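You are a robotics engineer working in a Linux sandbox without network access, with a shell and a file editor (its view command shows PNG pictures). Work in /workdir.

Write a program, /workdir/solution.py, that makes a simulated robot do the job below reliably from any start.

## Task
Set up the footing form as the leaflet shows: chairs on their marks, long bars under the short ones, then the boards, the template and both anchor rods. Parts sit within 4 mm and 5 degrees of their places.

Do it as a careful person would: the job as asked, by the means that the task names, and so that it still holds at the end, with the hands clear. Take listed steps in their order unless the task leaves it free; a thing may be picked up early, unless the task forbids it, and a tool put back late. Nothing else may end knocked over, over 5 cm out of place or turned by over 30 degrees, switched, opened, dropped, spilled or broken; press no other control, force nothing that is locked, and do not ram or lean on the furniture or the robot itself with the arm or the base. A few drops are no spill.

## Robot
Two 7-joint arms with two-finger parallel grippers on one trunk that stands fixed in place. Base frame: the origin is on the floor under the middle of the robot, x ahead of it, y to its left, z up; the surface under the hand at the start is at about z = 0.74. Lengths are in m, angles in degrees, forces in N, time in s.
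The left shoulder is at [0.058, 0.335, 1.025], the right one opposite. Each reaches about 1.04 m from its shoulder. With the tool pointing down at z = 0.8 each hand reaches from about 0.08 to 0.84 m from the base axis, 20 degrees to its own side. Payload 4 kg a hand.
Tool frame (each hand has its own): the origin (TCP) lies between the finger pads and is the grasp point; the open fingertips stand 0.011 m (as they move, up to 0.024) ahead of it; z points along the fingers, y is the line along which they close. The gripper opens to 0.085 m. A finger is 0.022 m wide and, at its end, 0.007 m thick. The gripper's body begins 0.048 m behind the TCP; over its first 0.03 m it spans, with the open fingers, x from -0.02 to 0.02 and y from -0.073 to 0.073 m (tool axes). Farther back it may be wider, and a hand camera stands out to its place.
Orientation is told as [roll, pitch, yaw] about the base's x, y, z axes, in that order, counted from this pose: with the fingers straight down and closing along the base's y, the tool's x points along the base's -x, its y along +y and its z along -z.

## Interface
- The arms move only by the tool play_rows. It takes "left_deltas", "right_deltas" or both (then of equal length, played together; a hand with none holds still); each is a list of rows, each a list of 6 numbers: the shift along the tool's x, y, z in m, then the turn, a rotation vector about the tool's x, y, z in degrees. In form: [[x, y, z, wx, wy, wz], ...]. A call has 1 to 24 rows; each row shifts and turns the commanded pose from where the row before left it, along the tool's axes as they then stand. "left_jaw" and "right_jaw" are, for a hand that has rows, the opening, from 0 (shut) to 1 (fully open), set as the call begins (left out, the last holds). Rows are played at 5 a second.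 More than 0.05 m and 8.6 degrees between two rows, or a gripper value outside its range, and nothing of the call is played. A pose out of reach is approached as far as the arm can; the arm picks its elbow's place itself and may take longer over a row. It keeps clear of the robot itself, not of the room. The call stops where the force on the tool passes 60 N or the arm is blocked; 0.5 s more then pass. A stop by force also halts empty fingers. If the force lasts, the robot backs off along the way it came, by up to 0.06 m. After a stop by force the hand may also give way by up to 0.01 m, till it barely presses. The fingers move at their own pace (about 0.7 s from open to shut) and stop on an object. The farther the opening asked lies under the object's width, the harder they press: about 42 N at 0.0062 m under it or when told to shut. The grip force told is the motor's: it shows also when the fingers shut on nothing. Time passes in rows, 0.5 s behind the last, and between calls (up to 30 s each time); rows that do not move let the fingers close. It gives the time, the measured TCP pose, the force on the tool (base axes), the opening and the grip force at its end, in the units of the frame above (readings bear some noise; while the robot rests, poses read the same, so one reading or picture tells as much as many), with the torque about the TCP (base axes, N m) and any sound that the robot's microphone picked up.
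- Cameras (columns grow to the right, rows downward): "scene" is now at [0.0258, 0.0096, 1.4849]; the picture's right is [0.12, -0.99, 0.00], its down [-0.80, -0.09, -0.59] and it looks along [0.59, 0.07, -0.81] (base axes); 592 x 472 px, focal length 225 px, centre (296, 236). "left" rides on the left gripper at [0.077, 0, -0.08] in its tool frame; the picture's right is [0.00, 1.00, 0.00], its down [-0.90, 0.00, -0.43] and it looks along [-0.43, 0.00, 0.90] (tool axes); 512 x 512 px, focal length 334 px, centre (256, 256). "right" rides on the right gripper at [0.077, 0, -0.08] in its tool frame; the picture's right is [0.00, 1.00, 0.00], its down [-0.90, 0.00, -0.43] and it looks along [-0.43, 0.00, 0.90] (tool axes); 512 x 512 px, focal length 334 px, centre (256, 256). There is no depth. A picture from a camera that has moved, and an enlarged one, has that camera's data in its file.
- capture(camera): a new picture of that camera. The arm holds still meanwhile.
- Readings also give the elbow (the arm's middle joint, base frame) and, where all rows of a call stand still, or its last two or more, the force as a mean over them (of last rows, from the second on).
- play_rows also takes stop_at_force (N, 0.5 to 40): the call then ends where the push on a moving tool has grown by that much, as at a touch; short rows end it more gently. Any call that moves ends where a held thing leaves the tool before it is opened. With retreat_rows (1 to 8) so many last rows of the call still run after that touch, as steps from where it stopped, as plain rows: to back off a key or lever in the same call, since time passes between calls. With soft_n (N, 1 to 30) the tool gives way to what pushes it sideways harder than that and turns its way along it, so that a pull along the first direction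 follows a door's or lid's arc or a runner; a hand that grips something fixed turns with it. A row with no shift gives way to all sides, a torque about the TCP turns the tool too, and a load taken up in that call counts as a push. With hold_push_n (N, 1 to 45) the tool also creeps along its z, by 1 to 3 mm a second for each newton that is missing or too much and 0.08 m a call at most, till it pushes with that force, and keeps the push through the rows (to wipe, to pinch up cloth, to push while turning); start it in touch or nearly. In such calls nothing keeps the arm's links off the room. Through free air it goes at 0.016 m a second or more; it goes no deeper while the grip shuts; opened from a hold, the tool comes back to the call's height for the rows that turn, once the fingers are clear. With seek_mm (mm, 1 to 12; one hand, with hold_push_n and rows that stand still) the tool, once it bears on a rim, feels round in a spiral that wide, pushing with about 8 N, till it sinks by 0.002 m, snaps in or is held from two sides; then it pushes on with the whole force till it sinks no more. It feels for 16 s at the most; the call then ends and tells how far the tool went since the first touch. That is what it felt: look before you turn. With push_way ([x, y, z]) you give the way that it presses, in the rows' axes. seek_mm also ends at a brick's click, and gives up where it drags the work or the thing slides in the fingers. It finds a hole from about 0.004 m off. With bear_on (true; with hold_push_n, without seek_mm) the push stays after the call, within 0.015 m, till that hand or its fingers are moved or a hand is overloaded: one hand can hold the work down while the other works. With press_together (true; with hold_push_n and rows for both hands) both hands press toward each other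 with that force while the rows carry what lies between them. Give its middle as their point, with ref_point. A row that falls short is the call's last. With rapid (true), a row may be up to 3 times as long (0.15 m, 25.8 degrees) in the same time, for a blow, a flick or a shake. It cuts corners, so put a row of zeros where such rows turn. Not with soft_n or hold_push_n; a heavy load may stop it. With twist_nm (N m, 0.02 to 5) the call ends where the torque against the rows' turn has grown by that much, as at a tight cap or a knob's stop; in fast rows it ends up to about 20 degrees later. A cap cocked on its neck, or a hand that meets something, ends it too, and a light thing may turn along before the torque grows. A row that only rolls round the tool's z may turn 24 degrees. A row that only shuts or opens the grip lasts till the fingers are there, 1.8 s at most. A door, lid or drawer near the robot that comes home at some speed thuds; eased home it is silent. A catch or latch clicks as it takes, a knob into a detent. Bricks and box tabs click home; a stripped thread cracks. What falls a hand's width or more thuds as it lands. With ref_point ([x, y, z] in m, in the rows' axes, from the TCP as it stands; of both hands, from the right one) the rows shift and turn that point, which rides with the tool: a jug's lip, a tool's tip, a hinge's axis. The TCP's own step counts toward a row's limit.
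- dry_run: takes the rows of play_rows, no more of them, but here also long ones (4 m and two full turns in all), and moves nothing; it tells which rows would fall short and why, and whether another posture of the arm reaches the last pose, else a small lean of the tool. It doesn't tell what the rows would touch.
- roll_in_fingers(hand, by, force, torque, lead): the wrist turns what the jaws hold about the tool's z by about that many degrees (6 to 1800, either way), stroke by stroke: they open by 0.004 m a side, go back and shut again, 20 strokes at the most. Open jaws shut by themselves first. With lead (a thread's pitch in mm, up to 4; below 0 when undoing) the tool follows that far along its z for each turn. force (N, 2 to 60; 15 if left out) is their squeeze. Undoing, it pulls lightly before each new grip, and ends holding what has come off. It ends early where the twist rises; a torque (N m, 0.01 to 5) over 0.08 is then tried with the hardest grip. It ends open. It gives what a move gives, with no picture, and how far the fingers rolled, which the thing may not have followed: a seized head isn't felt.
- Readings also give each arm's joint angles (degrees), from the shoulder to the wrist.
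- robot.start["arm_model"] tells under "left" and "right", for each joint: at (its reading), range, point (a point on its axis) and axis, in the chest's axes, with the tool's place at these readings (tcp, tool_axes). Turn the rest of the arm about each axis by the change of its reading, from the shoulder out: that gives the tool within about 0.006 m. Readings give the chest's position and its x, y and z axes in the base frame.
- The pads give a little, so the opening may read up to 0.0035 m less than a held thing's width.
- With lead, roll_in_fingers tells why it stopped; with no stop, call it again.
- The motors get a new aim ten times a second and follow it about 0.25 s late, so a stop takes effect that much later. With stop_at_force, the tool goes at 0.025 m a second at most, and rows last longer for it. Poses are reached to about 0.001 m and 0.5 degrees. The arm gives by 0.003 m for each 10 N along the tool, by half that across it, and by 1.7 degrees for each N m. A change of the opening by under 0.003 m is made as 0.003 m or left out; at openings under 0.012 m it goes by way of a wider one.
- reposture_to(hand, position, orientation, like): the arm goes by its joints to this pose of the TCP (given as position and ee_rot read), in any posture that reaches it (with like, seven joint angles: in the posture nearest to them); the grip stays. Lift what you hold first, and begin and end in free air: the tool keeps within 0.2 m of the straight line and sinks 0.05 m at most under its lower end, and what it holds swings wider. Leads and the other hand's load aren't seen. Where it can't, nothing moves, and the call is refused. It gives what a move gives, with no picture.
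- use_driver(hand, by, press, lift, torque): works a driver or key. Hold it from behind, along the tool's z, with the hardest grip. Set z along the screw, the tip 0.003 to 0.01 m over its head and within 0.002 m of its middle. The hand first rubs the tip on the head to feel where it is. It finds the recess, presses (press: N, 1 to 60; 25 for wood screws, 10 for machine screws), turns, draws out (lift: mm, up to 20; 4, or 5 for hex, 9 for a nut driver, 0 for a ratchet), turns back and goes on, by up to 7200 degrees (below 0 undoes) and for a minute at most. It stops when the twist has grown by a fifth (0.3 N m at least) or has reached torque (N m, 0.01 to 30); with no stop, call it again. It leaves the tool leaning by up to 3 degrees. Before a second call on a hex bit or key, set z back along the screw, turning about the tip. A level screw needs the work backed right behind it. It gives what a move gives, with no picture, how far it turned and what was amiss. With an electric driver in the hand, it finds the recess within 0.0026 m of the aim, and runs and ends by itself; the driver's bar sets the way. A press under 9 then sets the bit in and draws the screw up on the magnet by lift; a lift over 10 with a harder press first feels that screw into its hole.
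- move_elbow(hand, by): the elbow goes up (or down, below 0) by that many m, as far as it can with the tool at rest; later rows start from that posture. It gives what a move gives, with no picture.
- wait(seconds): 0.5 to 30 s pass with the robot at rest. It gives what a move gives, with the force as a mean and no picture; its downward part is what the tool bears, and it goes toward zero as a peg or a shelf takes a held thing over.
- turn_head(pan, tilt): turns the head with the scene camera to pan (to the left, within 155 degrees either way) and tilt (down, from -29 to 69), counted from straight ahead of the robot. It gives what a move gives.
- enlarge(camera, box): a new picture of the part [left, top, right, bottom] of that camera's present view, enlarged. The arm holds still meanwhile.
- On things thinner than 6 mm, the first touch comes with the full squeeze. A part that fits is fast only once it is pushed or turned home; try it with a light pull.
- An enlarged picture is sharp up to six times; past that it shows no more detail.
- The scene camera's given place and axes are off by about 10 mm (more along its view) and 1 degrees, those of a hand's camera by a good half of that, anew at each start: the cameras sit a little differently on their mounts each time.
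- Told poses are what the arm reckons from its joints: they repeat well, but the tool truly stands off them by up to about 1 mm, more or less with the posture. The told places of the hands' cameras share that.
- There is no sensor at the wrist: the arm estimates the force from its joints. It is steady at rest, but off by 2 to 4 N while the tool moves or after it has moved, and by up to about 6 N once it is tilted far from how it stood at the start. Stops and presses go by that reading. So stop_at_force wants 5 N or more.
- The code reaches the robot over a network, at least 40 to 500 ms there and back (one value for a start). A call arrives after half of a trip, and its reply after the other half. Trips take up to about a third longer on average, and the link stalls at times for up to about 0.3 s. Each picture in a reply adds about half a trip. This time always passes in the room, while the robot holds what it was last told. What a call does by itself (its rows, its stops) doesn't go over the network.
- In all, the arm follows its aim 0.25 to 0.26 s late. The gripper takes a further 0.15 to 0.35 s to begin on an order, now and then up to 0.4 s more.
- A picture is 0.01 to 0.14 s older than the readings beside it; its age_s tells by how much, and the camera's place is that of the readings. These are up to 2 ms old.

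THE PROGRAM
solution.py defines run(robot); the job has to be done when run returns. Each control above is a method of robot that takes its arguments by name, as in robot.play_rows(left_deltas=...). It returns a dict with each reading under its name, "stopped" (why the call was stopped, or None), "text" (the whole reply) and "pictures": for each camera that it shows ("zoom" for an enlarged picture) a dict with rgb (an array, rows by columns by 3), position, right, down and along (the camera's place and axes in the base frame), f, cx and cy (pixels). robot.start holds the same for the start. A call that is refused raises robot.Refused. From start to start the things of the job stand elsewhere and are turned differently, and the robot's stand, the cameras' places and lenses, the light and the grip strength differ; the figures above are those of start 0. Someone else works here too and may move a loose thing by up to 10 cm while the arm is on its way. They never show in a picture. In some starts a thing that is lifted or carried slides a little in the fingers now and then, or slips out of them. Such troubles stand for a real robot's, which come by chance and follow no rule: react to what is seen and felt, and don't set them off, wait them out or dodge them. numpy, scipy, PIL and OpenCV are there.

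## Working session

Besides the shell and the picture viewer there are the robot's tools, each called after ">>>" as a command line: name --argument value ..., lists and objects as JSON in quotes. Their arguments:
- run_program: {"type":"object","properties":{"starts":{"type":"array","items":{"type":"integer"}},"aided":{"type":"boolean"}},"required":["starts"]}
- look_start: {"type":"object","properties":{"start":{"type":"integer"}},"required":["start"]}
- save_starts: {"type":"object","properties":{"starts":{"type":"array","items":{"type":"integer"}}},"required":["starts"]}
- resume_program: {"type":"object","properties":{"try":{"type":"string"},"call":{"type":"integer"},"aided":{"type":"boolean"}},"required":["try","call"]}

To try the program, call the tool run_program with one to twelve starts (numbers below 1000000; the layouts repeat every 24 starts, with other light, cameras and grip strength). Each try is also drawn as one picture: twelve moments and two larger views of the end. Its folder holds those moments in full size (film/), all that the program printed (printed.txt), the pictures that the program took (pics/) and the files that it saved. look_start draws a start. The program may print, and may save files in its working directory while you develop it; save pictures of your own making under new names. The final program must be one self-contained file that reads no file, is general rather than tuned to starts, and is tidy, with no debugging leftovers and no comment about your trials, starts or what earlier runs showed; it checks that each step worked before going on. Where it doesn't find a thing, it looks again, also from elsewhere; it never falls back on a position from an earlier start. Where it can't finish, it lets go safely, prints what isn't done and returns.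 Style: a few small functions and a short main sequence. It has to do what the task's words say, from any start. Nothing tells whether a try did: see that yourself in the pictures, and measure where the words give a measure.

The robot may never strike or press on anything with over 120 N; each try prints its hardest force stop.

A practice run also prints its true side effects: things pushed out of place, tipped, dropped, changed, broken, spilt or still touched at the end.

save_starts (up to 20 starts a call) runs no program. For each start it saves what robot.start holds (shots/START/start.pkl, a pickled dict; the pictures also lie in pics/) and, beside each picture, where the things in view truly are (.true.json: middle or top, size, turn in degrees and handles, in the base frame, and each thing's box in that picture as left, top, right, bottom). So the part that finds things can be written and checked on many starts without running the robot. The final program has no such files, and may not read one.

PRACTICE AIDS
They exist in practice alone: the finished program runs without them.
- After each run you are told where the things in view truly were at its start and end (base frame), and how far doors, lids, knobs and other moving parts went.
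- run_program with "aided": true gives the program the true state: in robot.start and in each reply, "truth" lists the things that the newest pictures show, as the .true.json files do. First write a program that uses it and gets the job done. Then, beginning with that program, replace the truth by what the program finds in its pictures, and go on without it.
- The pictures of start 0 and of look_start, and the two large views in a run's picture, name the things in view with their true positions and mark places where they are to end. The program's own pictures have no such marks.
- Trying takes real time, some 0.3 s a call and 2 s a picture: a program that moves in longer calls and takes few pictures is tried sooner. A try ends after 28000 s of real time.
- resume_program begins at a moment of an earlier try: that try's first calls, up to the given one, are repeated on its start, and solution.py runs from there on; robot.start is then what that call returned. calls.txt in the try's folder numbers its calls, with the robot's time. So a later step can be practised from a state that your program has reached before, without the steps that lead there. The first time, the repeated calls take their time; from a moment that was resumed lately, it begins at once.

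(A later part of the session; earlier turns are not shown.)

```bash
cd /workdir; cat src/d_find.py
```

```text
# ---------------------------------------------------------------- finding things

WORKSPACE = (0.34, 1.06, -0.9, 0.9)
GRID = 0.002


def ramp(values, low, high):
    return np.clip((values - low) / (high - low), 0, 1)


def area_around(point, half):
    return point[0] - half, point[0] + half, point[1] - half, point[1] + half


def level_grid(area, z, step):
    x, y = np.meshgrid(np.arange(area[0], area[1], step), np.arange(area[2], area[3], step))
    return np.stack([x, y, np.full_like(x, z)], -1)


def bench_colours(view):
    """Log colours of the picture where the bench top would be."""
    points = level_grid((0.45, 0.95, -0.65, 0.7), TABLE, 0.008).reshape(-1, 3)
    points = points[view.sees(points)]
    return np.log(lookup(view.rgb, view.project(points)[None])[0] + 4) if len(points) else np.full((1, 3), 5.0)


def bench_tint(views):
    """The colour cast of a camera, from the greyest part of what it sees."""
    colours = np.vstack([bench_colours(view) for view in views])
    tints = colours - colours.mean(1, keepdims=True)
    tint = np.zeros(3)
    for _ in range(3):
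        away = norm(tints - tint, axis=1)
        tint = np.median(tints[away <= np.percentile(away, 40)], 0)
    return tint


def cue(view, name):
    """How well each pixel fits a material, from 0 to 1."""
    if not view.cues:
        colours = np.log(cv2.GaussianBlur(view.rgb, (0, 0), 0.8) + 4) - view.tint
        bench = bench_colours(view) - view.tint
        greyness = bench.std(1)
        light = colours.mean(2) - np.median(bench[greyness <= max(np.percentile(greyness, 15), 0.03)])
        red, yellow = colours[..., 0] - colours[..., 1], colours[..., 1] - colours[..., 2]
        blue = -red - yellow
        cues = {
            "orange": ramp(red, 0.28, 0.42) * ramp(yellow, 0.12, 0.22) * ramp(colours[..., 0], 3.9, 4.3),
            "yellow": ramp(yellow - abs(red), 0.2, 0.35),
            "rust": ramp(red, 0.07, 0.15) * ramp(-red, -0.55, -0.42) * ramp(red - yellow, -0.02, 0.05),
            "pale": ramp(light, 0.08, 0.24) * ramp(-yellow, -0.5, -0.35),
            "steel": ramp(blue - (cv2.medianBlur(np.uint8(np.clip(128 + 250 * blue, 0, 255)), 51) - 127.5) / 250, 0.015, 0.06),
        }
        cues["dark rust"] = cues["rust"] * ramp(-light, 0.1, 0.35)
        cues["wood"] = np.maximum(cues["pale"], ramp(yellow, 0.16, 0.24) * ramp(light, -0.4, -0.1))
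        cues["paper"] = cues["pale"] * ramp(blue, -0.03, 0.02)
        cues["bench"] = ramp(-np.hypot(red, yellow), -0.1, -0.06) * ramp(light, -0.9, -0.6)
        view.cues = {key: value.astype(np.float32) for key, value in cues.items()}
    return view.cues[name]


def plan_view(views, material, points, others=()):
    """How well the views agree that the points of a level grid are of that material."""
    image, seen = np.zeros((2, *points.shape[:2]), np.float32)
    for view in views:
        pixels = view.project(points)
        free = lookup(view.free(others, points[0, 0, 2] + 0.002), pixels)
        image += free * lookup(cue(view, material), pixels)
        seen += free
    return image / np.maximum(seen, 1)


def find_bench(views):
    """The area of the bench top, as far back as the arms reach."""
    points = level_grid(WORKSPACE, TABLE, 0.004)
    grey = cv2.morphologyEx(np.uint8(plan_view(views, "bench", points) > 0.5), cv2.MORPH_OPEN, np.ones((5, 5)))
    rows = np.nonzero(grey.mean(1) > 0.4)[0]
    if len(rows) < 50:
        raise Setback("the bench top does not show")
    columns = np.nonzero(grey[rows].mean(0) > 0.4)[0]
    return points[0, columns[0], 0], WORKSPACE[1], points[rows[0], 0, 1], points[rows[-1], 0, 1]


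class Pattern:
    """How a thing at rest looks from above: patches of one material at one height over its support.

    The patches are (x, y) ranges about the thing's place; poses gives the ways it may rest there.
    """

    def __init__(self, material, height, patches, poses, least, turns=(0, 180, 3), rim=0.009):
        self.material, self.height, self.patches, self.poses = material, height, patches, poses
        self.least, self.turns, self.rim = least, turns, rim

    def kernel(self, yaw, side):
        """The patches less their rim: all of it, or on one side alone."""
        half = int((max(np.hypot(max(map(abs, x)), max(map(abs, y))) for x, y in self.patches) + self.rim) / GRID) + 2
        mask = np.zeros((2 * half + 1,) * 2, np.uint8)
        for x, y in self.patches:
            corners = apply(flat(0, 0, 0, yaw), [(x[i], y[j], 0) for i, j in ((0, 0), (0, 1), (1, 1), (1, 0))])
            cv2.fillConvexPoly(mask, np.int32((corners[:, :2] / GRID + half) * 16), 1, shift=4)
        away = cv2.distanceTransform(1 - mask, cv2.DIST_L2, 3) * GRID
        local = apply(flat(0, 0, 0, -yaw), level_grid((-half, half + 1) * 2, 0, 1) * GRID)
        rim = (away > 0.003) & (away < self.rim) & (side * local[..., 1] >= 0)
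        rim = rim * np.where(abs(local[..., 0]) > max(max(x) for x, _ in self.patches), 4, 1)
        return np.float32(mask / mask.sum() - rim / max(rim.sum(), 1))

    def places(self, views, others, area, support, most=12):
        """The best matches in a plan view made of all the views, as level poses on the support."""
        points = level_grid(area, support + self.height, GRID)
        image = plan_view(views, self.material, points, others)
        rows, columns = np.nonzero(image > 0.4)
        if len(rows) < 20:
            return []
        crop = np.s_[max(rows.min() - 20, 0):rows.max() + 20, max(columns.min() - 20, 0):columns.max() + 20]
        image, points = image[crop], points[crop]
        best, yaws = np.zeros_like(image), np.zeros_like(image)
        for yaw in np.arange(*self.turns) * DEG:
            score = np.min([cv2.filter2D(image, -1, self.kernel(yaw, side), borderType=cv2.BORDER_CONSTANT)
                            for side in (both(1) if self.material == "steel" else [0])], 0)
            yaws[score > best] = yaw
            best = np.maximum(best, score)
        found = []
        while len(found) < most and best.max() > self.least:
            at = np.unravel_index(best.argmax(), best.shape)
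            found.append(flat(*points[at][:2], support, yaws[at]))
            local = abs(apply(inv(found[-1]), points))
            best[(local[..., 0] < max(1.8 * self.patches[0][0][1], 0.025)) & (local[..., 1] < 0.02)] = 0
        return found


ROD_SLOPE = np.arcsin((WASHER - 0.006) / (ROD_BELOW - 0.002))
ROD_LYING = frame((0.022, 0, WASHER), (0, -ROD_SLOPE, 0))
CHAIR_LYING = frame((-0.025, 0, 0.02), (0, 96.5 * DEG, 0))
CLEATS = [((sign * 0.147, sign * 0.166), both(0.07)) for sign in (1, -1)] + \
         [(both(0.08), (sign * 0.1215, sign * 0.1405)) for sign in (1, -1)]
BEAMS = [(both(0.085), (sign * 0.048, sign * 0.067)) for sign in (1, -1)] + \
        [((sign * 0.069, sign * 0.083), both(0.048)) for sign in (1, -1)]


def strip(length, width):
    return [(both(length / 2), both(width / 2))]


PATTERNS = {
    "casting board": Pattern("wood", PLATE + 0.012, CLEATS, [frame((0, 0, PLATE))], 0.3, (0, 180, 2), 0.012),
    "rod block": Pattern("pale", 0.04, strip(0.13, 0.058), [np.eye(4)], 0.5, (0, 180, 5)),
    "bar rest": Pattern("pale", 0.018, BEAMS, [np.eye(4)], 0.25),
    "short board": Pattern("pale", HIGH, strip(0.28, 0.017), [np.eye(4)], 0.35, (0, 180, 2)),
    "long board": Pattern("pale", HIGH, strip(0.33, 0.017), [np.eye(4)], 0.35, (0, 180, 2)),
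    "template": Pattern("yellow", THICK, strip(0.316, 0.036), [np.eye(4)], 0.3),
    "long bar": Pattern("dark rust", 0.008, strip(0.21, 0.01), [frame((0, 0, BAR / 2))], 0.35),
    "short bar": Pattern("dark rust", 0.008, strip(0.16, 0.01), [frame((0, 0, BAR / 2))], 0.35),
    "rod": Pattern("steel", 0.013, strip(0.113, 0.01), [ROD_LYING, flat(0, 0, 0, np.pi) @ ROD_LYING], 0.15, (0, 180, 5)),
    "chair": Pattern("orange", 0.022, strip(0.03, 0.03), [np.eye(4)], 0.33, (0, 1, 1), 0.035),
}
RESTING = (0.008, 0.008, 1e-4, 1e-4, 1e-4, 0.08)
SEATED = (0.0015, 0.0015, 1e-4, 1e-3, 1e-3, 0.02)
LEANING = {
    "long bar": (0.008, 0.008, 0.003, 1e-4, 0.02, 0.06), "short bar": (0.008, 0.008, 0.003, 1e-4, 0.03, 0.06),
    "rod": (0.008, 0.006, 0.002, 1e-4, 0.06, 0.08), "chair": (0.005, 0.005, 0.001, 0.01, 0.01, 0.15),
}


def on_the_bench(thing):
    """The thing's pose if it lay flat on the bench where it is."""
    rest = PATTERNS[thing.kind].poses[0]
    return flat(*thing.at[:2], TABLE, yaw_of(thing.pose)) @ frame((-rest[0, 3], 0, 0)) @ rest


def settle(thing, views, others, base=None):
    """A thing at rest, fitted to the few views that show it best; one in the form is measured against the base."""
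    def worth(view):
        return view.sees(apply(thing.pose, thing.shape.core), others).mean() * view.focal / norm(view.eye - thing.at)

    worths = {view: worth(view) for view in views}
    best = sorted((view for view in views if worths[view] > 0), key=worths.get)[-4:]
    if not best:
        return thing.moved(thing.pose)
    if base:
        return refine(thing, best, others, SEATED, [base], frame(thing.middle), (0.004, 0.0015))
    if thing.kind not in LEANING or len(best) == 1:
        return refine(thing, best, others, RESTING, pivot=frame(thing.middle))
    free = refine(thing, best, others, LEANING[thing.kind])
    level = thing.moved(on_the_bench(free))
    rise = free.middle[2] - level.middle[2]
    if rise > 0.004:
        return free
    level = refine(level, best, others, RESTING, pivot=frame(level.middle))
    return free if rise > -0.001 and free.share > level.share + 0.08 else level


def cover(kind, poses, views, others, body=None):
    """For each pose, how much of the thing's body falls on its material in the views."""
    body = SHAPES[kind].core if body is None else body
    points = np.stack([apply(pose, body) for pose in poses])
    total, count = np.zeros(len(poses)), 1e-9
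    for view in views:
        clear = view.sees(points[len(poses) // 2], others)
        if clear.any():
            total += lookup(cue(view, PATTERNS[kind].material), view.project(points[:, clear])).sum(1)
            count += clear.sum()
    return total / count


def chair_guesses(place, views, others):
    """The standing and the lying pose near a place that cover the most orange."""
    guesses = []
    for rest, turns in ((np.eye(4), np.arange(0, 90, 10)), (CHAIR_LYING, np.arange(0, 360, 15))):
        best = place
        for reach, yaws in ((0.016, turns * DEG), (0.004, np.linspace(-9, 9, 5) * DEG)):
            steps = np.linspace(-reach, reach, 7)
            tries = [best @ flat(x, y, 0, yaw) for x, y, yaw in product(steps, steps, yaws)]
            best = tries[cover("chair", [pose @ rest for pose in tries], views, others).argmax()]
        guesses.append(best @ rest)
    return guesses


def clashes(thing, others, share=0.15):
    """Whether the thing takes up the same room as one of the others."""
    return any(np.mean(one.distance(apply(two.pose, two.shape.core), 0.002) < 0.001) > share
               for other in others for one, two in ((thing, other), (other, thing)))


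def credible(thing, views, others):
    share, covered = {"orange": (0.6, 0.7), "yellow": (0.6, 0.6), "dark rust": (0.6, 0.6), "steel": (0.72, 0.15),
                      "pale": (0.63, 0)}[PATTERNS[thing.kind].material]
    return thing.share > share and thing.count > 90 and cover(thing.kind, [thing.pose], views, others)[0] >= covered


def merit(thing, views, others):
    """Ranks rival fits. A bar that goes on beyond one of its ends is another bar."""
    beyond = np.outer(thing.shape.bounds[1, 0] + np.array([0.008, 0.016, 0.024]), (1, 0, 0))
    overhang = max(cover(thing.kind, [thing.pose], views, others, sign * beyond)[0] for sign in (-1, 1))
    return (thing.share - 0.4 - 0.25 * overhang * ("bar" in thing.kind)) * thing.count ** 0.3


def best_near(thing, views, others):
    """A long thing also fits fairly well when shifted along itself or onto a shadow, so its place is searched for."""
    best, step = settle(thing, views, others), np.ptp(thing.shape.bounds[:, 0]) / 20
    jumps = [flat(count * step, 0, 0) for count in (-1, 1, -2, 2, -3, 3, -4, 4)]
    for jump in jumps + [flat(0, y, 0, y / step / 10) for y in both(0.005)]:
        if 0.4 < best.share < 0.8 and thing.kind in ("short board", "long board", "template", "rod"):
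            fit = settle(thing.moved(best.pose @ jump), views, others)
            best = fit if fit.share > best.share + 0.03 else best
    return best


def detect(wanted, views, others, bench, supports=(TABLE,)):
    """The likeliest things that the views show, up to as many of each kind as the list names."""
    found, area = [], np.add(bench, (-0.02, 0, -0.02, 0.02))
    for kind, support in product(sorted(set(wanted)), supports):
        pattern = PATTERNS[kind]
        for place in pattern.places(views, others, area, support):
            near = [view for view in views if view.shows(view.project(place[:3, 3]), -60)]
            poses = chair_guesses(place, near, others) if kind == "chair" else [place @ rest for rest in pattern.poses]
            guesses = [Thing(kind, pose) for pose in poses]
            found += [best_near(guess, near, others) for guess in guesses if not clashes(guess, others, 0.35)]
    kept = []
    for thing in sorted(found, key=lambda fit: -merit(fit, views, others)):
        known = [*kept, *others]
        if sum(other.kind == thing.kind for other in kept) < wanted.count(thing.kind) and not clashes(thing, known):
            thing = best_near(thing, views, known)
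            kept += [thing] * int(credible(thing, views, known))
    return kept


def find_leaflet(view):
    """From the lower edge of the largest sheet of paper at the back of the bench."""
    points = level_grid((0.8, 1.2, -0.5, 0.6), TABLE, 0.004)
    pixels = view.project(points)
    paper = np.uint8(lookup(cue(view, "paper"), pixels) * view.shows(pixels) > 0.5)
    count, labels, stats, _ = cv2.connectedComponentsWithStats(cv2.morphologyEx(paper, cv2.MORPH_OPEN, np.ones((3, 3))))
    if count < 2 or stats[1:, 4].max() < 800:
        return []
    sheet = labels == 1 + stats[1:, 4].argmax()
    rows = np.nonzero(sheet.any(1))[0]
    edge = points[rows, sheet[rows].argmax(1), :2]
    slope = np.median((edge[20:, 0] - edge[:-20, 0]) / (edge[20:, 1] - edge[:-20, 1]))
    offset = np.median(edge[:, 0] - slope * edge[:, 1])
    span = edge[abs(edge[:, 0] - slope * edge[:, 1] - offset) < 0.008, 1]
    middle = (span.min() + span.max()) / 2
    return [Thing("leaflet", flat(offset + slope * middle, middle, TABLE, -np.arctan(slope)))]


# ---------------------------------------------------------------- calibration

def sight_casting_board(view, area):
    """The casting board as one view shows it, free in all six ways, in a list that is empty without it."""
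    for place in PATTERNS["casting board"].places([view], [], area, TABLE, most=2):
        board = Thing("casting board", raised(place, PLATE))
        board = refine(board, [view], [], (0.01, 0.01, 0.02, 0.03, 0.03, 0.03), widths=(0.018, 0.01, 0.005, 0.002))
        if board.share > 0.6 and board.count > 200:
            return [board]
    return []


def sight_fingertips(pictures):
    """Where the camera sits on the hand, judged by the open fingertips alone, and that sighting."""
    view = View({**pictures[0], "rgb": np.max([picture["rgb"] for picture in pictures], 0)}, CAMERA)
    tips = refine(Thing("fingertips", np.eye(4)), [view], [], [0.008] * 3 + [1e-4] * 3,
                  widths=(0.013, 0.006, 0.003, 0.001))
    view.pose = inv(tips.pose) @ CAMERA
    return view, tips.moved(np.eye(4))


def solve_mount(sightings, fingertips):
    """How a hand camera sits on its hand, and where that arm has the casting board.

    Each sighting is a view, taken to be from the fingertips' mount, and the thing as it showed there.
    """
    first = sightings[0][1]
    level = flat(*first.at[:2], TABLE + PLATE, yaw_of(first.pose))
    sigma = np.array([0.01] * 3 + [0.02] * 3 + [0.03, 0.03, 0.001, 0.003, 0.003, 0.03])

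    def misses(values):
        parts = [values / sigma]
        for view, thing in [*sightings, fingertips]:
            points = thing.shape.edges[::len(thing.shape.edges) // 12, :3]
            modelled = np.eye(4)
            if thing.kind == "casting board":
                modelled = level @ nudge(values[6:]) @ flat(0, 0, 0, np.pi * (thing.pose[:3, 0] @ level[:3, 0] < 0))
            pixels = view.pixels(apply(inv(view.pose @ nudge(values)) @ modelled, points))
            parts.append((pixels - view.project(apply(thing.pose, points))).ravel() / 1.5)
        return np.concatenate(parts)

    values = least_squares(misses, np.zeros(12), x_scale=sigma, loss="soft_l1").x
    return fingertips[0].pose @ nudge(values), level @ nudge(values[6:])
```

```bash
cd /workdir; cat src/e_cell.py src/f_plan.py
```

```text
# ---------------------------------------------------------------- the cell

PARTS = {"long board": 2, "short board": 2, "template": 1, "chair": 4, "long bar": 2, "short bar": 2, "rod": 2}
HOLDERS = ("rod block", "bar rest")
SEARCH_ORDER = (["long board", "short board"], ["template"], ["chair"], ["long bar", "short bar"], ["rod"])
TILES = ((-0.76, -0.2), (-0.3, 0.3), (0.2, 0.84))
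CALIBRATION_VIEWS = ((0.33, 0, 28, 0), (0.3, 95, 22, -10), (0.26, 40, 38, 25), (0.28, -45, 35, -25), (0.32, -100, 22, 10))
SKYLINE = TABLE + HIGH + PIN
SURVEY_SPOTS = ((0.55, 0.52), (0.8, 0.52), (0.82, 0.36), (0.85, 0.2), (0.58, 0.24))


class Cell:
    """The robot, its cameras, and what is known to stand on the bench."""

    def __init__(self, robot):
        self.robot, self.reply = robot, robot.start
        self.arms = [Arm(self, "right"), Arm(self, "left")]
        self.head, self.tint, self.wide = np.eye(4), 0.0, None
        self.base, self.fixtures, self.parts, self.slots, self.bench = None, [], [], [], WORKSPACE
        self.setbacks, self.failed = 0, Counter()

    def things(self, but=None):
        return [thing for thing in [*self.fixtures, *self.parts] if thing is not but]

    def placed(self):
        return [slot.part for slot in self.slots if slot.part]

    def loose(self):
        return [part for part in self.parts if part not in self.placed()]

    def on_bench(self, points):
        """Which points lie well inside the bench's edges."""
        return ((points[..., :2] > np.add(self.bench[::2], 0.03)) & (points[..., :2] < np.add(self.bench[1::2], -0.03))).all(-1)

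    def blockers(self):
        return [solid for arm in self.arms for solid in arm.solids()]

    def hand_picture(self, arm):
        return self.robot.capture(camera=arm.name)["pictures"][arm.name]

    def hand_view(self, arm):
        return View(self.hand_picture(arm), arm.pose @ arm.camera, self.blockers(), arm.tint)

    def scene_view(self, points):
        """An enlarged picture that holds the points."""
        pixels, size = self.wide.project(points), np.array(self.wide.rgb.shape[1::-1])
        middle, half = (pixels.min(0) + pixels.max(0)) / 2, np.maximum(np.ptp(pixels, axis=0) / 2, size / 12)
        box = np.clip([middle - half, middle + half], 0, size).ravel()
        picture = self.robot.enlarge(camera="scene", box=[int(side) for side in box])["pictures"]["zoom"]
        return View(picture, self.head @ told_pose(picture), self.blockers(), self.tint)

    def tiles(self):
        return [self.scene_view(list(product((0.4, 1.0), span, (TABLE, TABLE + 0.06)))) for span in TILES]

    def room(self, arm, tool, floor=TABLE):
        """How far the hand and its load would be from everything."""
        points, margins = hand_points(arm.opening)
        if arm.load:
            carried = apply(arm.load.pose, arm.load.shape.skin)
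            points, margins = np.vstack([points, carried]), np.r_[margins, np.zeros(len(carried))]
        points = apply(tool, points)
        return min(clearance(points, margins, self.things(), 0.04), (points[:, 2] - margins).min() - floor)

    def travel(self, arm, goal):
        """Takes the hand up, over everything that could stand on the bench, and down to the goal."""
        for other in self.arms:
            if other is not arm and goal is not arm.home:
                self.park(other)
        start = arm.pose
        floor = SKYLINE if norm((start - goal)[:2, 3]) > 0.04 else TABLE
        for level in max(start[2, 3], goal[2, 3]) + np.arange(0, 0.3, 0.02):
            ends = [raised(pose, level - pose[2, 3]) for pose in (start, goal)]
            way = [arm.drawn_in(pose) for pose in [ends[0], *arm.between(*ends)]]
            if all(self.room(arm, pose, floor) > 0.02 for pose in way):
                break
        else:
            raise Setback("there is no free way")
        for leg in (way[:1], way[1:], [goal]):
            distance, angle = gap(arm.pose, leg[-1])
            if (distance > 0.001 or angle > DEG / 2) and not arm.move(*leg):
                raise Setback(f"the {arm.name} arm did not get there")

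    def park(self, arm):
        try:
            if gap(arm.pose, arm.home)[0] > 0.02:
                self.travel(arm, arm.home)
        except Setback:
            arm.move(arm.drawn_in(raised(arm.pose, max(1.04 - arm.pose[2, 3], 0))))
        if arm.wound or gap(arm.pose, arm.home)[0] > 0.02:
            arm.reposture(arm.home)

    def go_look(self, arm, target, distance=0.32, twist=0, lean=25, aside=0):
        """Brings the camera over the target, leaning as suits the arm; tells whether it can."""
        views = [(arm.viewpoint(np.array(target), distance, twist * DEG, (lean + more) * DEG, aside * DEG), more)
                 for more in range(-15, 40, 5)]
        for tool, _ in sorted(views, key=lambda view: arm.strain(view[0]) + abs(view[1]) / 12):
            if arm.strain(tool) < 4.5 and self.room(arm, tool, SKYLINE) > 0.02:
                self.travel(arm, tool)
                return True
        return False

    def calibrate_hand(self, arm, around):
        """Measures the camera's mount; gives the casting board's pose by that arm's readings."""
        shots = [(self.hand_picture(arm), arm.pose, self.blockers())
                 for view in CALIBRATION_VIEWS if self.go_look(arm, around, *view)]
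        fingertips = sight_fingertips([shot[0] for shot in shots])
        views = [View(picture, tool @ fingertips[0].pose, blockers) for picture, tool, blockers in shots]
        arm.tint, sightings = bench_tint(views), []
        for view in views:
            view.tint = arm.tint
            sightings += [(view, board) for board in sight_casting_board(view, area_around(around, 0.24))]
        if len(sightings) < 2:
            raise Setback(f"the {arm.name} camera does not show the casting board")
        arm.camera, pose = solve_mount(sightings, fingertips)
        return pose

    def calibrate(self):
        """Sets all three cameras right by the casting board."""
        self.reply = self.robot.turn_head(pan=(0, 15, -15)[self.setbacks % 3], tilt=50)
        for arm in self.arms:
            arm.reposture(arm.home)
        picture = self.robot.capture(camera="scene")["pictures"]["scene"]
        self.head, self.wide = np.eye(4), View(picture, told_pose(picture))
        tiles = self.tiles()
        self.tint = bench_tint(tiles)
        for view in tiles:
            view.tint = self.tint
        seen = [board for view in (tiles[1], tiles[0], tiles[2]) for board in sight_casting_board(view, WORKSPACE)]
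        if not seen:
            raise Setback("the casting board is not in view")
        seen, self.fixtures = seen[0].pose, find_leaflet(tiles[1])
        poses = [self.calibrate_hand(arm, (*seen[:2, 3], TABLE + PLATE)) for arm in self.arms]
        pose = flat(*(poses[0] + poses[1])[:2, 3] / 2, TABLE + PLATE, yaw_of(poses[0]))
        for arm, own in zip(self.arms, poses):
            arm.offset = frame(pose[:3, 3] - own[:3, 3]) @ arm.offset
        self.head = pose @ flat(0, 0, 0, np.pi * (pose[:3, 0] @ seen[:3, 0] < 0)) @ inv(seen)
        self.base = Thing("casting board", pose)

    def overview(self):
        """Pictures of the whole bench from the head and from both hands, from other sides each time."""
        views, twist = [], (0, 50, -50, 25, -25)[self.setbacks % 5]
        for arm in self.arms[::-1]:
            spots = [(x, arm.side * y) for x, y in SURVEY_SPOTS] + [self.base.at[:2] + (0.17, 0)] * (arm.side < 0)
            spots += [self.base.at[:2]] * bool(self.setbacks)
            views += [self.hand_view(arm) for spot in spots if self.go_look(arm, (*spot, TABLE), twist=twist)]
            self.park(arm)
        return self.tiles() + views

    def check_base(self, views):
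        fit = settle(self.base, views, self.things(but=self.base))
        if fit.count > 200 and (not fit.confirmed or gap(fit.pose, self.base.pose)[0] > 0.006):
            raise Setback("the casting board is not where it was")

    def recheck_things(self, views):
        """Keeps the things that are still where they were."""
        placed = self.placed()
        for thing in [thing for thing in self.things() if thing.kind in PATTERNS and thing is not self.base]:
            fit = settle(thing, views, self.things(but=thing), self.base if thing in placed else None)
            if fit.confirmed and (thing in placed or credible(fit, views, self.things(but=thing))):
                thing.adopt(fit)
            elif fit.refuted or thing not in placed:
                self.forget(thing)

    def take_stock(self, views):
        """Brings what is known up to date with an overview."""
        self.bench = find_bench(views[:3])
        self.fixtures = [self.base, *find_leaflet(views[1]), *[thing for thing in self.fixtures if thing.kind in HOLDERS]]
        self.recheck_things(views)
        for kind in HOLDERS:
            if all(fixture.kind != kind for fixture in self.fixtures):
                self.fixtures += detect([kind], views, self.things(), self.bench)
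        for kinds in SEARCH_ORDER:
            wanted = [kind for kind in kinds for _ in range(self.missing(kind))]
            supports = (TABLE, TABLE + PLATE) if self.setbacks or "long bar" in kinds else (TABLE,)
            self.parts += detect(wanted, views, self.things(), self.bench, supports)
        for slot in self.slots:
            guess = Thing(slot.kind, slot.pose)
            if self.missing(slot.kind) and not clashes(guess, self.parts):
                fit = settle(guess, views, self.things(), self.base)
                self.parts += [fit] * int(credible(fit, views, self.things()))
            slot.part = next((part for part in self.parts if slot.holds(part)), None)

    def forget(self, thing):
        self.parts = [part for part in self.parts if part is not thing]
        self.fixtures = [fixture for fixture in self.fixtures if fixture is not thing]
        for slot in self.slots:
            slot.part = None if slot.part is thing else slot.part

    def missing(self, kind):
        return PARTS[kind] - sum(part.kind == kind for part in self.parts)


# ---------------------------------------------------------------- planning grips

Grip = namedtuple("Grip", "tool width cost")
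Stance = namedtuple("Stance", "cost part tool opening")
Plan = namedtuple("Plan", "cost arm grip pick place")
ROUND = ("long bar", "short bar", "rod")
PAD = np.array([(x, 0, z) for x in np.linspace(-0.011, 0.011, 12) for z in np.linspace(-0.037, 0, 20)])


def pad_at(pitch, heading, width):
    """A tool pose that leans toward its camera's side, and points all over its pad."""
    tool = tool_pose((0, 0, 0), heading, pitch * DEG * np.array([np.cos(heading), np.sin(heading)]))
    return tool, apply(tool, PAD + (0, 0, fingertip_reach(width)))


def pinch(x, top, depth, pitch, width, cost=0.0, heading=0.0):
    """A grip across the part about x, with the pads that deep under the height top."""
    tool, pad = pad_at(pitch, heading, width)
    lowest = pad[:, 2].min()
    shift = (x - pad[pad[:, 2] <= lowest + depth, 0].mean(), 0, top - depth - lowest)
    return Grip(frame(shift) @ tool, width, cost + ((pitch - 15) / 35) ** 2)


def stub_grip(pitch):
    """A rod by the thread over its nut, with the fingers leaning toward the tip."""
    tool, pad = pad_at(pitch, np.pi, BAR)
    corner = pad[pad[:, 0].argmin()]
    shift = (NUT_TOP + 0.0025 - corner[0], 0, max(-corner[2], -0.0155 - pad[:, 2].min()))
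    return Grip(frame(shift) @ tool, BAR, ((pitch - 50) / 12) ** 2)


def washer_grip(pitch, side):
    """A lying rod by the top of its washer, where there is no room or reach to close across it."""
    tool = tool_pose((0.0015, 0, 0.0118 + fingertip_reach(0.003)), side * np.pi / 2)
    return Grip(frame(turn=(side * pitch * DEG, 0, 0)) @ tool, 0.003, 8)


@lru_cache(None)
def grips(kind):
    """The ways to hold a part, as tool poses in its frame."""
    pitches = (-15, 0, 15, 25, 35, 45, 55, 65)
    if kind == "chair":
        ways = [pinch(0, 0.05, 0.03, pitch, 0.027) for pitch in (-65, -55, -45, -30, *pitches)]
    elif kind == "rod":
        ways = [stub_grip(pitch) for pitch in (42, 48, 54, 60)]
        ways += [pinch(x, 0, depth, pitch, BAR, cost + abs(x) / 0.02, heading) for x, (depth, cost), pitch, heading
                 in product((-0.02, -0.032, -0.045), ((0.008, 1), (0.0046, 2)), pitches[:-2], (0, np.pi))]
        ways += [washer_grip(pitch, side) for pitch, side in product((0, 20, 40), (-1, 1))]
    elif kind in ROUND:
        ways = [pinch(x, 0, depth, pitch, BAR, cost + (x / 0.02) ** 2) for x, (depth, cost), pitch
                in product((0, -0.015, 0.015, -0.035, 0.035), ((0.009, 0), (0.0046, 1)), pitches)]
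    elif kind == "template":
        ways = [pinch(x, THICK, 0.016, pitch, 0.038, (x / 0.03) ** 2)
                for x, pitch in product((0, -0.03, 0.03, -0.06, 0.06), pitches)]
    else:
        ways = [pinch(x, HIGH, depth, pitch, THICK, cost + (x / 0.03) ** 2) for x, (depth, cost), pitch
                in product((0, -0.025, 0.025, -0.05, 0.05), ((0.028, 0), (0.019, 1)), pitches)]
    part = Thing(kind, np.eye(4))
    return [grip for grip in ways
            if part.distance(apply(grip.tool, hand_points(round(grip.width + 0.004, 3))[0]), 0.01).min() > 0.0012]


def likenesses(kind, pose):
    """The poses in which the part looks the same."""
    turns = {"chair": 4, "rod": 1}.get(kind, 2)
    return [pose @ flat(0, 0, 0, 2 * np.pi * turn / turns) for turn in range(turns)]


def ways_to_take(kind, pose):
    """Poses, each with a cost, in which the hand may take the part to be."""
    if kind not in ROUND:
        rolls = [(0, 0)]
    elif pose[2, 0] > 0.7:
        rolls = [(roll, 0) for roll in range(0, 360, 12)]
    else:
        rolls = [(roll, (roll / 12) ** 2) for roll in (0, -10, 10, -20, 20, -30, 30)]
    return [(same @ frame(turn=(roll * DEG, 0, 0)), cost) for same in likenesses(kind, pose) for roll, cost in rolls]


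def ways_to_pick(part):
    """A round part may also be taken askew, so that the closing fingers swing it round."""
    ways, middle = ways_to_take(part.kind, part.pose), frame(part.middle)
    skews = (-60, -45, -30, -15, 15, 30, 45, 60) if part.kind in ROUND and part.pose[2, 0] < 0.7 else ()
    return ways + [(middle @ flat(0, 0, 0, skew * DEG) @ inv(middle) @ pose, cost + 8 + abs(skew) / 5)
                   for pose, cost in ways if cost < 1 for skew in skews]


def ways_to_place(kind, pose):
    """A board may also be set down leaning on one lower edge, from where it rocks upright."""
    tilts = {"short board": (2, 4, 6, 8), "long board": (1, 2, 3)}.get(kind, ())
    edges = [(frame((0, -sign * THICK / 2, 0)), sign * tilt) for tilt in tilts for sign in (-1, 1)]
    return ways_to_take(kind, pose) + [(same @ edge @ frame(turn=(tilt * DEG, 0, 0)) @ inv(edge), 6 + 2 * abs(tilt))
                                       for same in likenesses(kind, pose) for edge, tilt in edges]


def stance(grip, part, pose, others):
    """The cost of the tightness around the hand at a part, and the best opening for it."""
    tool, best = pose @ grip.tool, (np.inf, 0)
    skewed = abs(pose[:3, 0] @ part.pose[:3, 0]) < 0.98 and part.kind in ROUND
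    if skewed and (grip.width < BAR or clearance(apply(pose, part.shape.skin), 0, others, 0.004) < 0.003):
        return best
    for margin in (0.018, 0.026, 0.034) if skewed else (0.004, 0.006, 0.009):
        opening = round(min(grip.width + 2 * margin, FULL_OPEN), 3)
        points, margins = hand_points(round(grip.width, 3), opening)
        if (points @ tool[2, :3] - margins).min() + tool[2, 3] < TABLE + 0.0012:
            break
        room = clearance(apply(tool, points), margins, others, 0.007)
        if room < 0.0012:
            break
        points, margins = hand_points(opening)
        room = clearance(apply(tool, points), margins, [part], room)
        if room > 0.0012:
            best = min(best, (((0.007 - room) / 0.002) ** 2, opening))
    return best


def strains(arm, grip, ways):
    tools = np.array([pose for pose, _ in ways]) @ grip.tool
    return np.maximum(arm.strain(tools), arm.strain(raised(tools, 0.03))) + [cost for _, cost in ways]


def best_stance(grip, ways, costs, others, part_at):
    best = Stance(np.inf, None, None, 0)
    for i in np.argsort(costs)[:24]:
        if costs[i] < best.cost:
            pose = ways[i][0]
            tightness, opening = stance(grip, part_at(pose), pose, others)
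            if costs[i] + tightness < best.cost:
                best = Stance(costs[i] + tightness, pose, pose @ grip.tool, opening)
    return best


def plans(arms, part, goals, here, there, wanted=5):
    """The best few ways to move the part, among the things here, to a goal among the things there."""
    picks, options, found = ways_to_pick(part), [], []
    for arm, grip in product(arms, grips(part.kind)):
        costs = strains(arm, grip, picks), strains(arm, grip, goals)
        options.append((grip.cost + costs[0].min() + costs[1].min(), arm, grip, costs))
    for least, arm, grip, costs in sorted(options, key=lambda option: option[0]):
        if least > 45 or len(found) >= wanted and least > found[wanted - 1].cost:
            break
        pick = best_stance(grip, picks, costs[0], here, lambda pose: part)
        place = best_stance(grip, goals, costs[1], there, part.moved) if pick.cost < np.inf else pick
        if place.cost < np.inf:
            found.append(Plan(grip.cost + pick.cost + place.cost, arm, grip, pick, place))
            found.sort(key=lambda plan: plan.cost)
    return found[:wanted]


def resting_pose(kind):
    return PATTERNS[kind].poses[0]


def spare_places(cell, part, goals, later):
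    """Free poses on the bench, each with the cost of taking the part from there to its goals."""
    others = cell.things(but=part) + later
    spots = [(x, y) for x in np.arange(0.46, 0.82, 0.04) for y in np.arange(-0.62, 0.7, 0.04)]
    places = []
    for yaw in np.arange(0, 360 // len(likenesses(part.kind, part.pose)), 22.5) * DEG:
        poses = np.array([flat(x, y, TABLE, yaw) @ resting_pose(part.kind) for x, y in spots])
        points = np.array([apply(pose, part.shape.core) for pose in poses])
        room = np.min([thing.distance(points.reshape(-1, 3), 0.06).reshape(len(poses), -1).min(1) for thing in others], 0)
        costs = np.min([arm.strain(poses @ same @ grip.tool) + grip.cost + strains(arm, grip, goals).min()
                        for arm in cell.arms for grip in grips(part.kind)[:8 if part.kind != "rod" else 4]
                        for same in likenesses(part.kind, np.eye(4))], 0)
        costs += (0.06 - room) / 0.005 + norm(poses[:, :3, 3] - part.at, axis=1) / 0.3
        costs[(room < 0.02) | ~cell.on_bench(points).all(1)] = np.inf
        for i in np.argsort(costs)[:4]:
            onward = plans(cell.arms, part.moved(poses[i]), goals, others, others, 1) if costs[i] < np.inf else []
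            if onward:
                cost = onward[0].cost + (0.06 - room[i]) / 0.01
                places += [(pose, cost + more) for pose, more in ways_to_take(part.kind, poses[i])]
                break
    return places
```

```bash
cd /workdir; cat src/g_work.py
```

```text
# ---------------------------------------------------------------- moving a part

FIRM_IN_HAND = (0.0007, 0.0005, 0.0007, 0.005, 0.005, 0.005)
SLID_IN_HAND = (0.006, 0.001, 0.006, 0.015, 0.1, 0.015)
SLIDES = [frame((x, 0, z), (0, turn, 0)) for x, z, turn
          in sorted(product((0, -0.012, 0.012), (0, 0.01), (0, -0.2, 0.2)), key=np.count_nonzero)]
UNSEATED = (0.005, 0.005, 0.004, 0.04, 0.04, 0.06)
SHIFTS = [np.eye(4)] + [frame(shift * way) for shift in (0.01, -0.01, 0.022, -0.022) for way in np.eye(3)[:2]]
SQUEEZE = {"chair": 0.004}


def nearest_likeness(part, pose):
    return max(likenesses(part.kind, pose), key=lambda same: same[:3, 0] @ part.pose[:3, 0])


def misfit(part, pose):
    """How far the part's middle is from where the pose would have it, and by what angle it is turned."""
    same = part.moved(nearest_likeness(part, pose))
    axes = (part.pose[:3, 0], same.pose[:3, 0])
    angle = np.arcsin(min(norm(np.cross(*axes)), 1)) if part.kind in ROUND else gap(part.pose, same.pose)[1]
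    return norm(part.middle - same.middle), angle


def apart(a, b):
    return b.distance(apply(a.pose, a.shape.core)).min()


def choose_plan(cell, part, goals, arms):
    """The best plan that the arm says it can follow; grips that have failed come last."""
    others = cell.things(but=part)
    for plan in sorted(plans(arms, part, goals, others, others),
                       key=lambda plan: plan.cost + 4 * cell.failed[plan.arm, id(plan.grip)]):
        tools = [plan.arm.drawn_in(raised(stance.tool, lift))
                 for stance in (plan.pick, plan.place) for lift in (0.1, 0, 0.1)]
        if plan.arm.can_follow(tools):
            return plan
    raise Setback(f"there is no way to move the {part.kind}")


def hover(cell, arm, tool, least, floor=TABLE):
    """The pose over the tool's, by the least height or more, in which the hand is well clear."""
    poses = [arm.drawn_in(raised(tool, height)) for height in np.arange(least, 0.25, 0.01)]
    return next((pose for pose in poses if cell.room(arm, pose, floor) > 0.022), poses[-1])


def recheck(thing, fit, needed):
    """Takes on a good fit. A thing that is needed has to show; the others must not be clearly gone."""
    if fit.confirmed:
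        thing.adopt(fit)
    elif needed or fit.refuted:
        raise Setback(f"the {thing.kind} is not where it should be")


def look_closely(cell, arm, target):
    """Measures the loose things at and around the target from where the hand is."""
    views, held = [cell.hand_view(arm)], [arm.load.moved(arm.pose @ arm.load.pose)] if arm.load else []
    for thing in cell.things():
        others = cell.things(but=thing) + held
        if thing is target:
            fit = settle(thing, views, others, cell.base) if thing in cell.placed() else best_near(thing, views, others)
            recheck(thing, fit, True)
            thing.pose = fit.pose
        elif (thing in cell.loose() or thing.kind in HOLDERS) and apart(target, thing) < 0.12:
            recheck(thing, settle(thing, views, others), False)


def check_grip(arm):
    if not arm.holding:
        raise Setback(f"the fingers do not hold the {arm.load.kind}")


def approach(cell, part, goals):
    """Brings a hand over the part and looks at it; gives the plan that fits what it saw."""
    for arm in cell.arms:
        if arm.wound:
            cell.park(arm)
    plan = choose_plan(cell, part, goals, cell.arms)
    arm = plan.arm
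    for _ in range(4):
        cell.travel(arm, hover(cell, arm, plan.pick.tool, 0.06, SKYLINE - 0.015))
        look_closely(cell, arm, part)
        before, plan = plan.pick.tool, choose_plan(cell, part, goals, [arm])
        distance, angle = gap(before, plan.pick.tool)
        if distance < 0.03 and angle < 20 * DEG:
            break
    return plan


def pick_up(cell, part, plan):
    arm, tool = plan.arm, plan.pick.tool
    arm.set_jaws(plan.pick.opening)
    over = hover(cell, arm, tool, 0.03)
    cell.travel(arm, over)
    if not arm.move(tool, step=0.005, stop_at_force=8) and gap(arm.pose, tool)[0] > 0.003:
        arm.move(over, step=0.015)
        raise Setback(f"the fingers met something on the way to the {part.kind}")
    arm.set_jaws(plan.grip.width - SQUEEZE.get(part.kind, 0.008))
    cell.forget(part)
    arm.load, arm.plan = part.moved(inv(arm.pose) @ plan.pick.part), plan
    if not arm.holding:
        let_go(cell, arm, plan.pick.opening)
        raise Setback(f"the fingers did not close on the {part.kind}")
    lifted = hover(cell, arm, arm.pose, 0.03)
    if not (arm.move(raised(arm.pose, 0.012), step=0.004) and arm.move(lifted, step=0.02)):
        raise Setback(f"the {part.kind} did not come up")


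def views_of(cell, arm, part):
    around = part.middle + 0.08 * np.vstack([np.eye(3), -np.eye(3)])
    return [cell.hand_view(arm), cell.scene_view(np.vstack([part.corners, around]))]


def remeasure(part, views, others, anchors, pivot, tight, wide, jumps):
    """The part fitted close to where it is thought to be, unless a place further off fits clearly better."""
    best = near = refine(part, views, others, tight, anchors, pivot, (0.003, 0.0015))
    for jump in jumps:
        if best.share > (0.8 if jump is jumps[0] else 0.7):
            break
        guess = part.moved(pivot @ jump @ inv(pivot) @ part.pose)
        fit = refine(guess, views, others, wide, anchors, pivot, (0.008, 0.004, 0.0015))
        if fit.share > max(best.share, near.share + 0.1):
            best = fit
    return best


def track(cell, arm):
    """Measures where the part in the fingers is among the things around it."""
    check_grip(arm)
    part = arm.load.moved(arm.pose @ arm.load.pose)
    anchors = [thing for thing in [cell.base, *cell.placed()] if apart(part, thing) < 0.12]
    views, pivot = views_of(cell, arm, part), arm.pose @ frame((0, 0, 0.015))
    part = remeasure(part, views, cell.things(), anchors, pivot, FIRM_IN_HAND, SLID_IN_HAND, SLIDES)
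    if part.share < 0.5:
        raise Setback(f"the {part.kind} does not show in the fingers")
    arm.load.pose = inv(arm.pose) @ part.pose


def tool_for(arm, pose):
    """The tool's pose that brings the load to that pose; a round one need not roll for it."""
    roll = 0
    if arm.load.kind in ROUND:
        turn = inv(pose) @ arm.pose @ arm.load.pose
        roll = np.arctan2(turn[2, 1] - turn[1, 2], turn[1, 1] + turn[2, 2])
    return pose @ frame(turn=(roll, 0, 0)) @ inv(arm.load.pose)


def free_height(cell, kind, pose):
    """How far over its goal a part is clear of everything, also when it is a little off."""
    skin = apply(pose, SHAPES[kind].skin)
    return next(height for height in np.arange(0.01, 0.3, 0.002)
                if all(clearance(skin + (x, y, height), 0, cell.things(), 0.005) > 0.004
                       for x, y in product(both(0.004), repeat=2)))


def line_up(cell, arm, pose):
    """Brings the load to the pose by looking and correcting, till a look changes little."""
    for _ in range(4):
        before = arm.load.corners
        track(cell, arm)
        if not arm.move(arm.drawn_in(tool_for(arm, pose)), step=0.01):
            raise Setback("the hand was stopped while lining up")
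        if norm(arm.load.corners - before, axis=1).max() < 0.002:
            return


def sway_down(arm, tool, top, radius):
    """Lowers the hand a little from that height over the tool's pose, circling so that chamfers lead in."""
    sways = [(radius * min(3 * np.sin(np.pi * t), 1) * np.exp(6j * np.pi * t), t) for t in np.arange(1, 25) / 24]
    return arm.move(*[frame((sway.real, sway.imag, top - 0.007 * t)) @ tool for sway, t in sways], stop_at_force=25)


def lower(cell, arm, goal, radius):
    """Lowers the load to its goal; tells whether it came to bear there and not before."""
    tool, kind = tool_for(arm, goal), arm.load.kind

    def height():
        return arm.pose[2, 3] - tool[2, 3]

    if kind == "short board":
        inside = frame(0.002 * unit(np.r_[cell.base.at[:2] - goal[:2, 3], 0])) @ tool
        if arm.move(arm.drawn_in(raised(inside, height())), raised(inside, 0.005), step=0.004, stop_at_force=8):
            arm.move(raised(tool, 0.004))
    if kind == "long board" and arm.move(raised(tool, NOTCH_DEPTH + 0.002), step=0.005, stop_at_force=10):
        sway_down(arm, tool, NOTCH_DEPTH + 0.001, radius)
    for force in (8, 15):
        arm.move(raised(tool, -0.0015), step=0.003, stop_at_force=force)
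        check_grip(arm)
        if height() < 0.004:
            return True
        if force < 15:
            sway_down(arm, tool, height() + 0.0015, radius)
    return height() < 0.007


def insert(cell, plan):
    """Carries the load to its place in the form and lets go of it once it sits."""
    arm, goal, kind = plan.arm, plan.place.part, plan.arm.load.kind
    height = free_height(cell, kind, goal)
    cell.travel(arm, hover(cell, arm, goal @ inv(arm.load.pose), height + 0.01))
    for radius in (0.0015, 0.002, 0.0025):
        line_up(cell, arm, raised(goal, height))
        if lower(cell, arm, goal, radius):
            return let_go(cell, arm, plan.place.opening)
        arm.move(arm.drawn_in(raised(tool_for(arm, goal), height)), step=0.01)
    raise Setback(f"the {kind} does not go down")


def lay_down(cell, arm, place):
    """Carries the load to a free place on the bench and lets go of it once it bears."""
    tool = place.part @ inv(arm.load.pose)
    cell.travel(arm, hover(cell, arm, tool, 0.03))
    if place is not arm.plan.pick:
        check_grip(arm)
        look_closely(cell, arm, arm.load.moved(place.part))
    arm.move(raised(tool, -0.0005), step=0.004, stop_at_force=7)
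    part = let_go(cell, arm, place.opening)
    part.pose = place.part if place is arm.plan.pick else on_the_bench(part.moved(place.part))
    return part


def let_go(cell, arm, opening):
    """Opens the fingers and lifts them clear; gives the part as it was left."""
    part, arm.load = arm.load.moved(arm.pose @ arm.load.pose), None
    arm.set_jaws(opening)
    cell.parts.append(part)
    arm.move(hover(cell, arm, arm.pose, 0.05), step=0.015)
    arm.set_jaws(FULL_OPEN)
    return part


def inspect(cell, arm, part, expected):
    """Measures a part that has just been set down, and checks the placed ones around it."""
    cell.go_look(arm, part.middle, 0.26)
    part.pose = expected
    views = views_of(cell, arm, part)
    cell.check_base(views)
    for thing in [part, *cell.placed()]:
        fit = remeasure(thing, views, cell.things(but=thing), [cell.base], frame(thing.middle), SEATED, UNSEATED,
                        SHIFTS if thing is part else [])
        recheck(thing, fit, thing is part)
    for slot in cell.slots:
        if slot.part and not slot.holds(slot.part):
            raise Setback(f"the {slot.kind} seems to have been pushed from its place")


# ---------------------------------------------------------------- the form

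class Slot:
    """A place in the form, with the slots that it rests on and the part that fills it."""

    def __init__(self, kind, pose, tolerance, supports=()):
        self.kind, self.pose, self.tolerance, self.supports = kind, pose, tolerance, supports
        self.part, self.visits, self.tries = None, 0, 0

    def holds(self, part, distance=0.004, angle=5 * DEG):
        return part.kind == self.kind and all(np.less(misfit(part, self.pose), (distance, angle)))

    def goal(self):
        """The pose, moved part of the way along with the parts that it rests on."""
        if not self.supports:
            return self.pose
        back = inv(self.pose)
        along = np.array([apply(back, support.pose[:3, 3])[0] for support in self.supports])
        shifts = []
        for x, support in zip(along, self.supports):
            moved = support.part.pose @ inv(nearest_likeness(support.part, support.pose))
            shifts.append(apply(back @ moved @ self.pose, (x, 0, 0)) - (x, 0, 0))
        yaw = (shifts[1][1] - shifts[0][1]) / (along[1] - along[0]) if len(shifts) > 1 else 0
        shift = self.pose[:3, :3] @ (np.mean(shifts, 0) * (not self.kind.endswith("bar"), 1, 1))
        return frame((*0.6 * shift[:2], 0)) @ self.pose @ flat(0, 0, 0, 0.6 * yaw)


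def form_slots(base):
    """The places of all parts in the leaflet's order; of like parts the farthest comes first."""
    def slots(kind, tolerance, poses, under=()):
        made = [Slot(kind, base @ pose, tolerance) for pose in poses]
        for slot in made:
            slot.supports = [other for other in under if crosses(slot, other)]
        return sorted(made, key=lambda slot: -slot.pose[0, 3])

    def crosses(*pair):
        a, b = (Thing(slot.kind, inv(base) @ slot.pose).corners[:, :2] for slot in pair)
        return (a.min(0) < b.max(0)).all() and (b.min(0) < a.max(0)).all()

    across, upright = np.pi / 2, (0, -np.pi / 2, 0)
    chairs = slots("chair", 0.0022, [flat(x, y, 0) for x in both(MARK_X) for y in both(MARK_Y)])
    long_bars = slots("long bar", 0.0028, [flat(0, y, SEAT + BAR / 2) for y in both(MARK_Y)], chairs)
    short_bars = slots("short bar", 0.0028, [flat(x, 0, SEAT + 1.5 * BAR, across) for x in both(MARK_X)], chairs)
    short_boards = slots("short board", 0.002, [flat(x, 0, 0, across) for x in both(WALL_X)])
    long_boards = slots("long board", 0.0028, [flat(0, y, 0) for y in both(WALL_Y)], short_boards)
    template = slots("template", 0.003, [flat(0, 0, HIGH)], short_boards)
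    rods = slots("rod", 0.0035, [frame((x, 0, HIGH + THICK), upright) for x in both(ROD_HOLE)], template)
    return chairs + long_bars + short_bars + short_boards + long_boards + template + rods


def goals_of(cell, kind):
    return [way for slot in cell.slots if slot.kind == kind for way in ways_to_place(kind, slot.pose)]


def cost_of(cell, part, goals, later=()):
    others = [*cell.things(but=part), *later]
    return min((plan.cost for plan in plans(cell.arms, part, goals, others, others, 1)), default=np.inf)


def move_part(cell, part, goals, put):
    """Takes the part and puts it down that way; a grip that fails is remembered."""
    plan = approach(cell, part, goals)
    cell.failed[plan.arm, id(plan.grip)] += 1
    pick_up(cell, part, plan)
    part = put(plan)
    cell.failed[plan.arm, id(plan.grip)] -= 1
    return plan.arm, part


def set_aside(cell, part, later=()):
    """Lays the part, or else a neighbour that keeps the hand from it, where it is easy to take."""
    neighbours = [other for other in cell.loose() if other is not part and apart(part, other) < 0.05]
    for thing in [part, *sorted(neighbours, key=lambda other: apart(part, other))]:
        places = spare_places(cell, thing, goals_of(cell, thing.kind), list(later))
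        if places and cost_of(cell, thing, places) < np.inf:
            return move_part(cell, thing, places, lambda plan: lay_down(cell, plan.arm, plan.place))
    raise Setback(f"there is no way to move the {part.kind}")


def in_the_way(cell, slot, part):
    """What has to be moved before the part goes into the slot, and the things to come that it has to keep clear of."""
    kinds = [other.kind for other in cell.slots]
    goal = Thing(slot.kind, slot.pose)
    for other in cell.slots[::-1]:
        if other.part and kinds.index(other.kind) > kinds.index(slot.kind):
            return other.part, []
    for other in cell.loose():
        if other is not part and apart(other, goal) < 0.015:
            return other, []
    if slot.kind == "short board" and slot.visits <= 4:
        walls = [Thing(other.kind, other.pose) for other in cell.slots if other.kind != "rod" and not other.part]
        for rod in cell.loose():
            if rod.kind == "rod" and cost_of(cell, rod, goals_of(cell, "rod"), walls) > 14:
                return rod, walls
    return None


def choose_part(cell, slot, goals):
    """The part that lies at the slot already, or else the one that is easiest to bring; and the cost of that."""
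    parts = [part for part in cell.loose() if part.kind == slot.kind]
    if not parts:
        raise Setback(f"no {slot.kind} is to be seen")
    near = [part for part in parts if apart(part, Thing(slot.kind, slot.pose)) < 0.01]
    return min(((part, cost_of(cell, part, goals)) for part in near or parts), key=lambda choice: choice[1])


def fill(cell, slot):
    """Puts a part in the slot and checks that it sits there, or makes way for that."""
    slot.visits += 1
    if slot.visits % 8 == 0:
        raise Setback(f"the {slot.kind} does not come to sit")
    goal = slot.goal()
    goals = ways_to_place(slot.kind, goal)
    part, cost = choose_part(cell, slot, goals)
    hindrance = in_the_way(cell, slot, part)
    if hindrance or cost == np.inf:
        set_aside(cell, *hindrance or [part])
        return
    arm, part = move_part(cell, part, goals, lambda plan: insert(cell, plan))
    inspect(cell, arm, part, goal)
    if slot.holds(part, min(slot.tolerance + 0.0005 * slot.tries, 0.0037), 4 * DEG):
        slot.part = part
    slot.tries += 1


# ---------------------------------------------------------------- the job

MOST_SETBACKS = 12


def empty_hand(cell, arm):
    """Puts what the hand still holds back where it came from, or else straight down, and parks the hand."""
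    if arm.load and arm.read("opening") > arm.plan.grip.width - 0.005:
        try:
            lay_down(cell, arm, arm.plan.pick)
        except Setback:
            lowest = apply(arm.pose, arm.load.corners)[:, 2].min()
            arm.move(arm.drawn_in(raised(arm.pose, TABLE - lowest)), step=0.005, stop_at_force=7)
            let_go(cell, arm, arm.opening + 0.012)
    arm.load = None
    cell.park(arm)
    arm.set_jaws(FULL_OPEN)


def look_round(cell):
    """Finds out how things stand."""
    if not cell.base:
        cell.calibrate()
        cell.slots = form_slots(cell.base.pose)
    views = cell.overview()
    try:
        cell.check_base(views)
    except Setback:
        cell.base = None
        raise
    cell.take_stock(views)
    if cell.setbacks < 2 and any(map(cell.missing, PARTS)):
        raise Setback("not all parts are to be seen")


def build(cell):
    while not all(slot.part for slot in cell.slots):
        fill(cell, next(slot for slot in cell.slots if not slot.part))


def clear_hands(cell):
    for arm in sorted(cell.arms, key=lambda arm: arm.load is None):
        try:
            empty_hand(cell, arm)
        except (Setback, cell.robot.Refused) as setback:
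            print(f"The {arm.name} hand is not parked:", setback)


def report(cell):
    done = Counter(part.kind for part in cell.placed())
    undone = [f"{count - done[kind]} x {kind}" for kind, count in PARTS.items() if done[kind] < count]
    print("Not in place: " + ", ".join(undone) if undone else "The form is set up.")


def run(robot):
    cell = Cell(robot)
    while len(cell.placed()) < sum(PARTS.values()) and cell.setbacks < MOST_SETBACKS:
        try:
            look_round(cell)
            build(cell)
        except (Setback, robot.Refused) as setback:
            print("Looking again:", setback)
            cell.setbacks += 1
        clear_hands(cell)
    report(cell)
```

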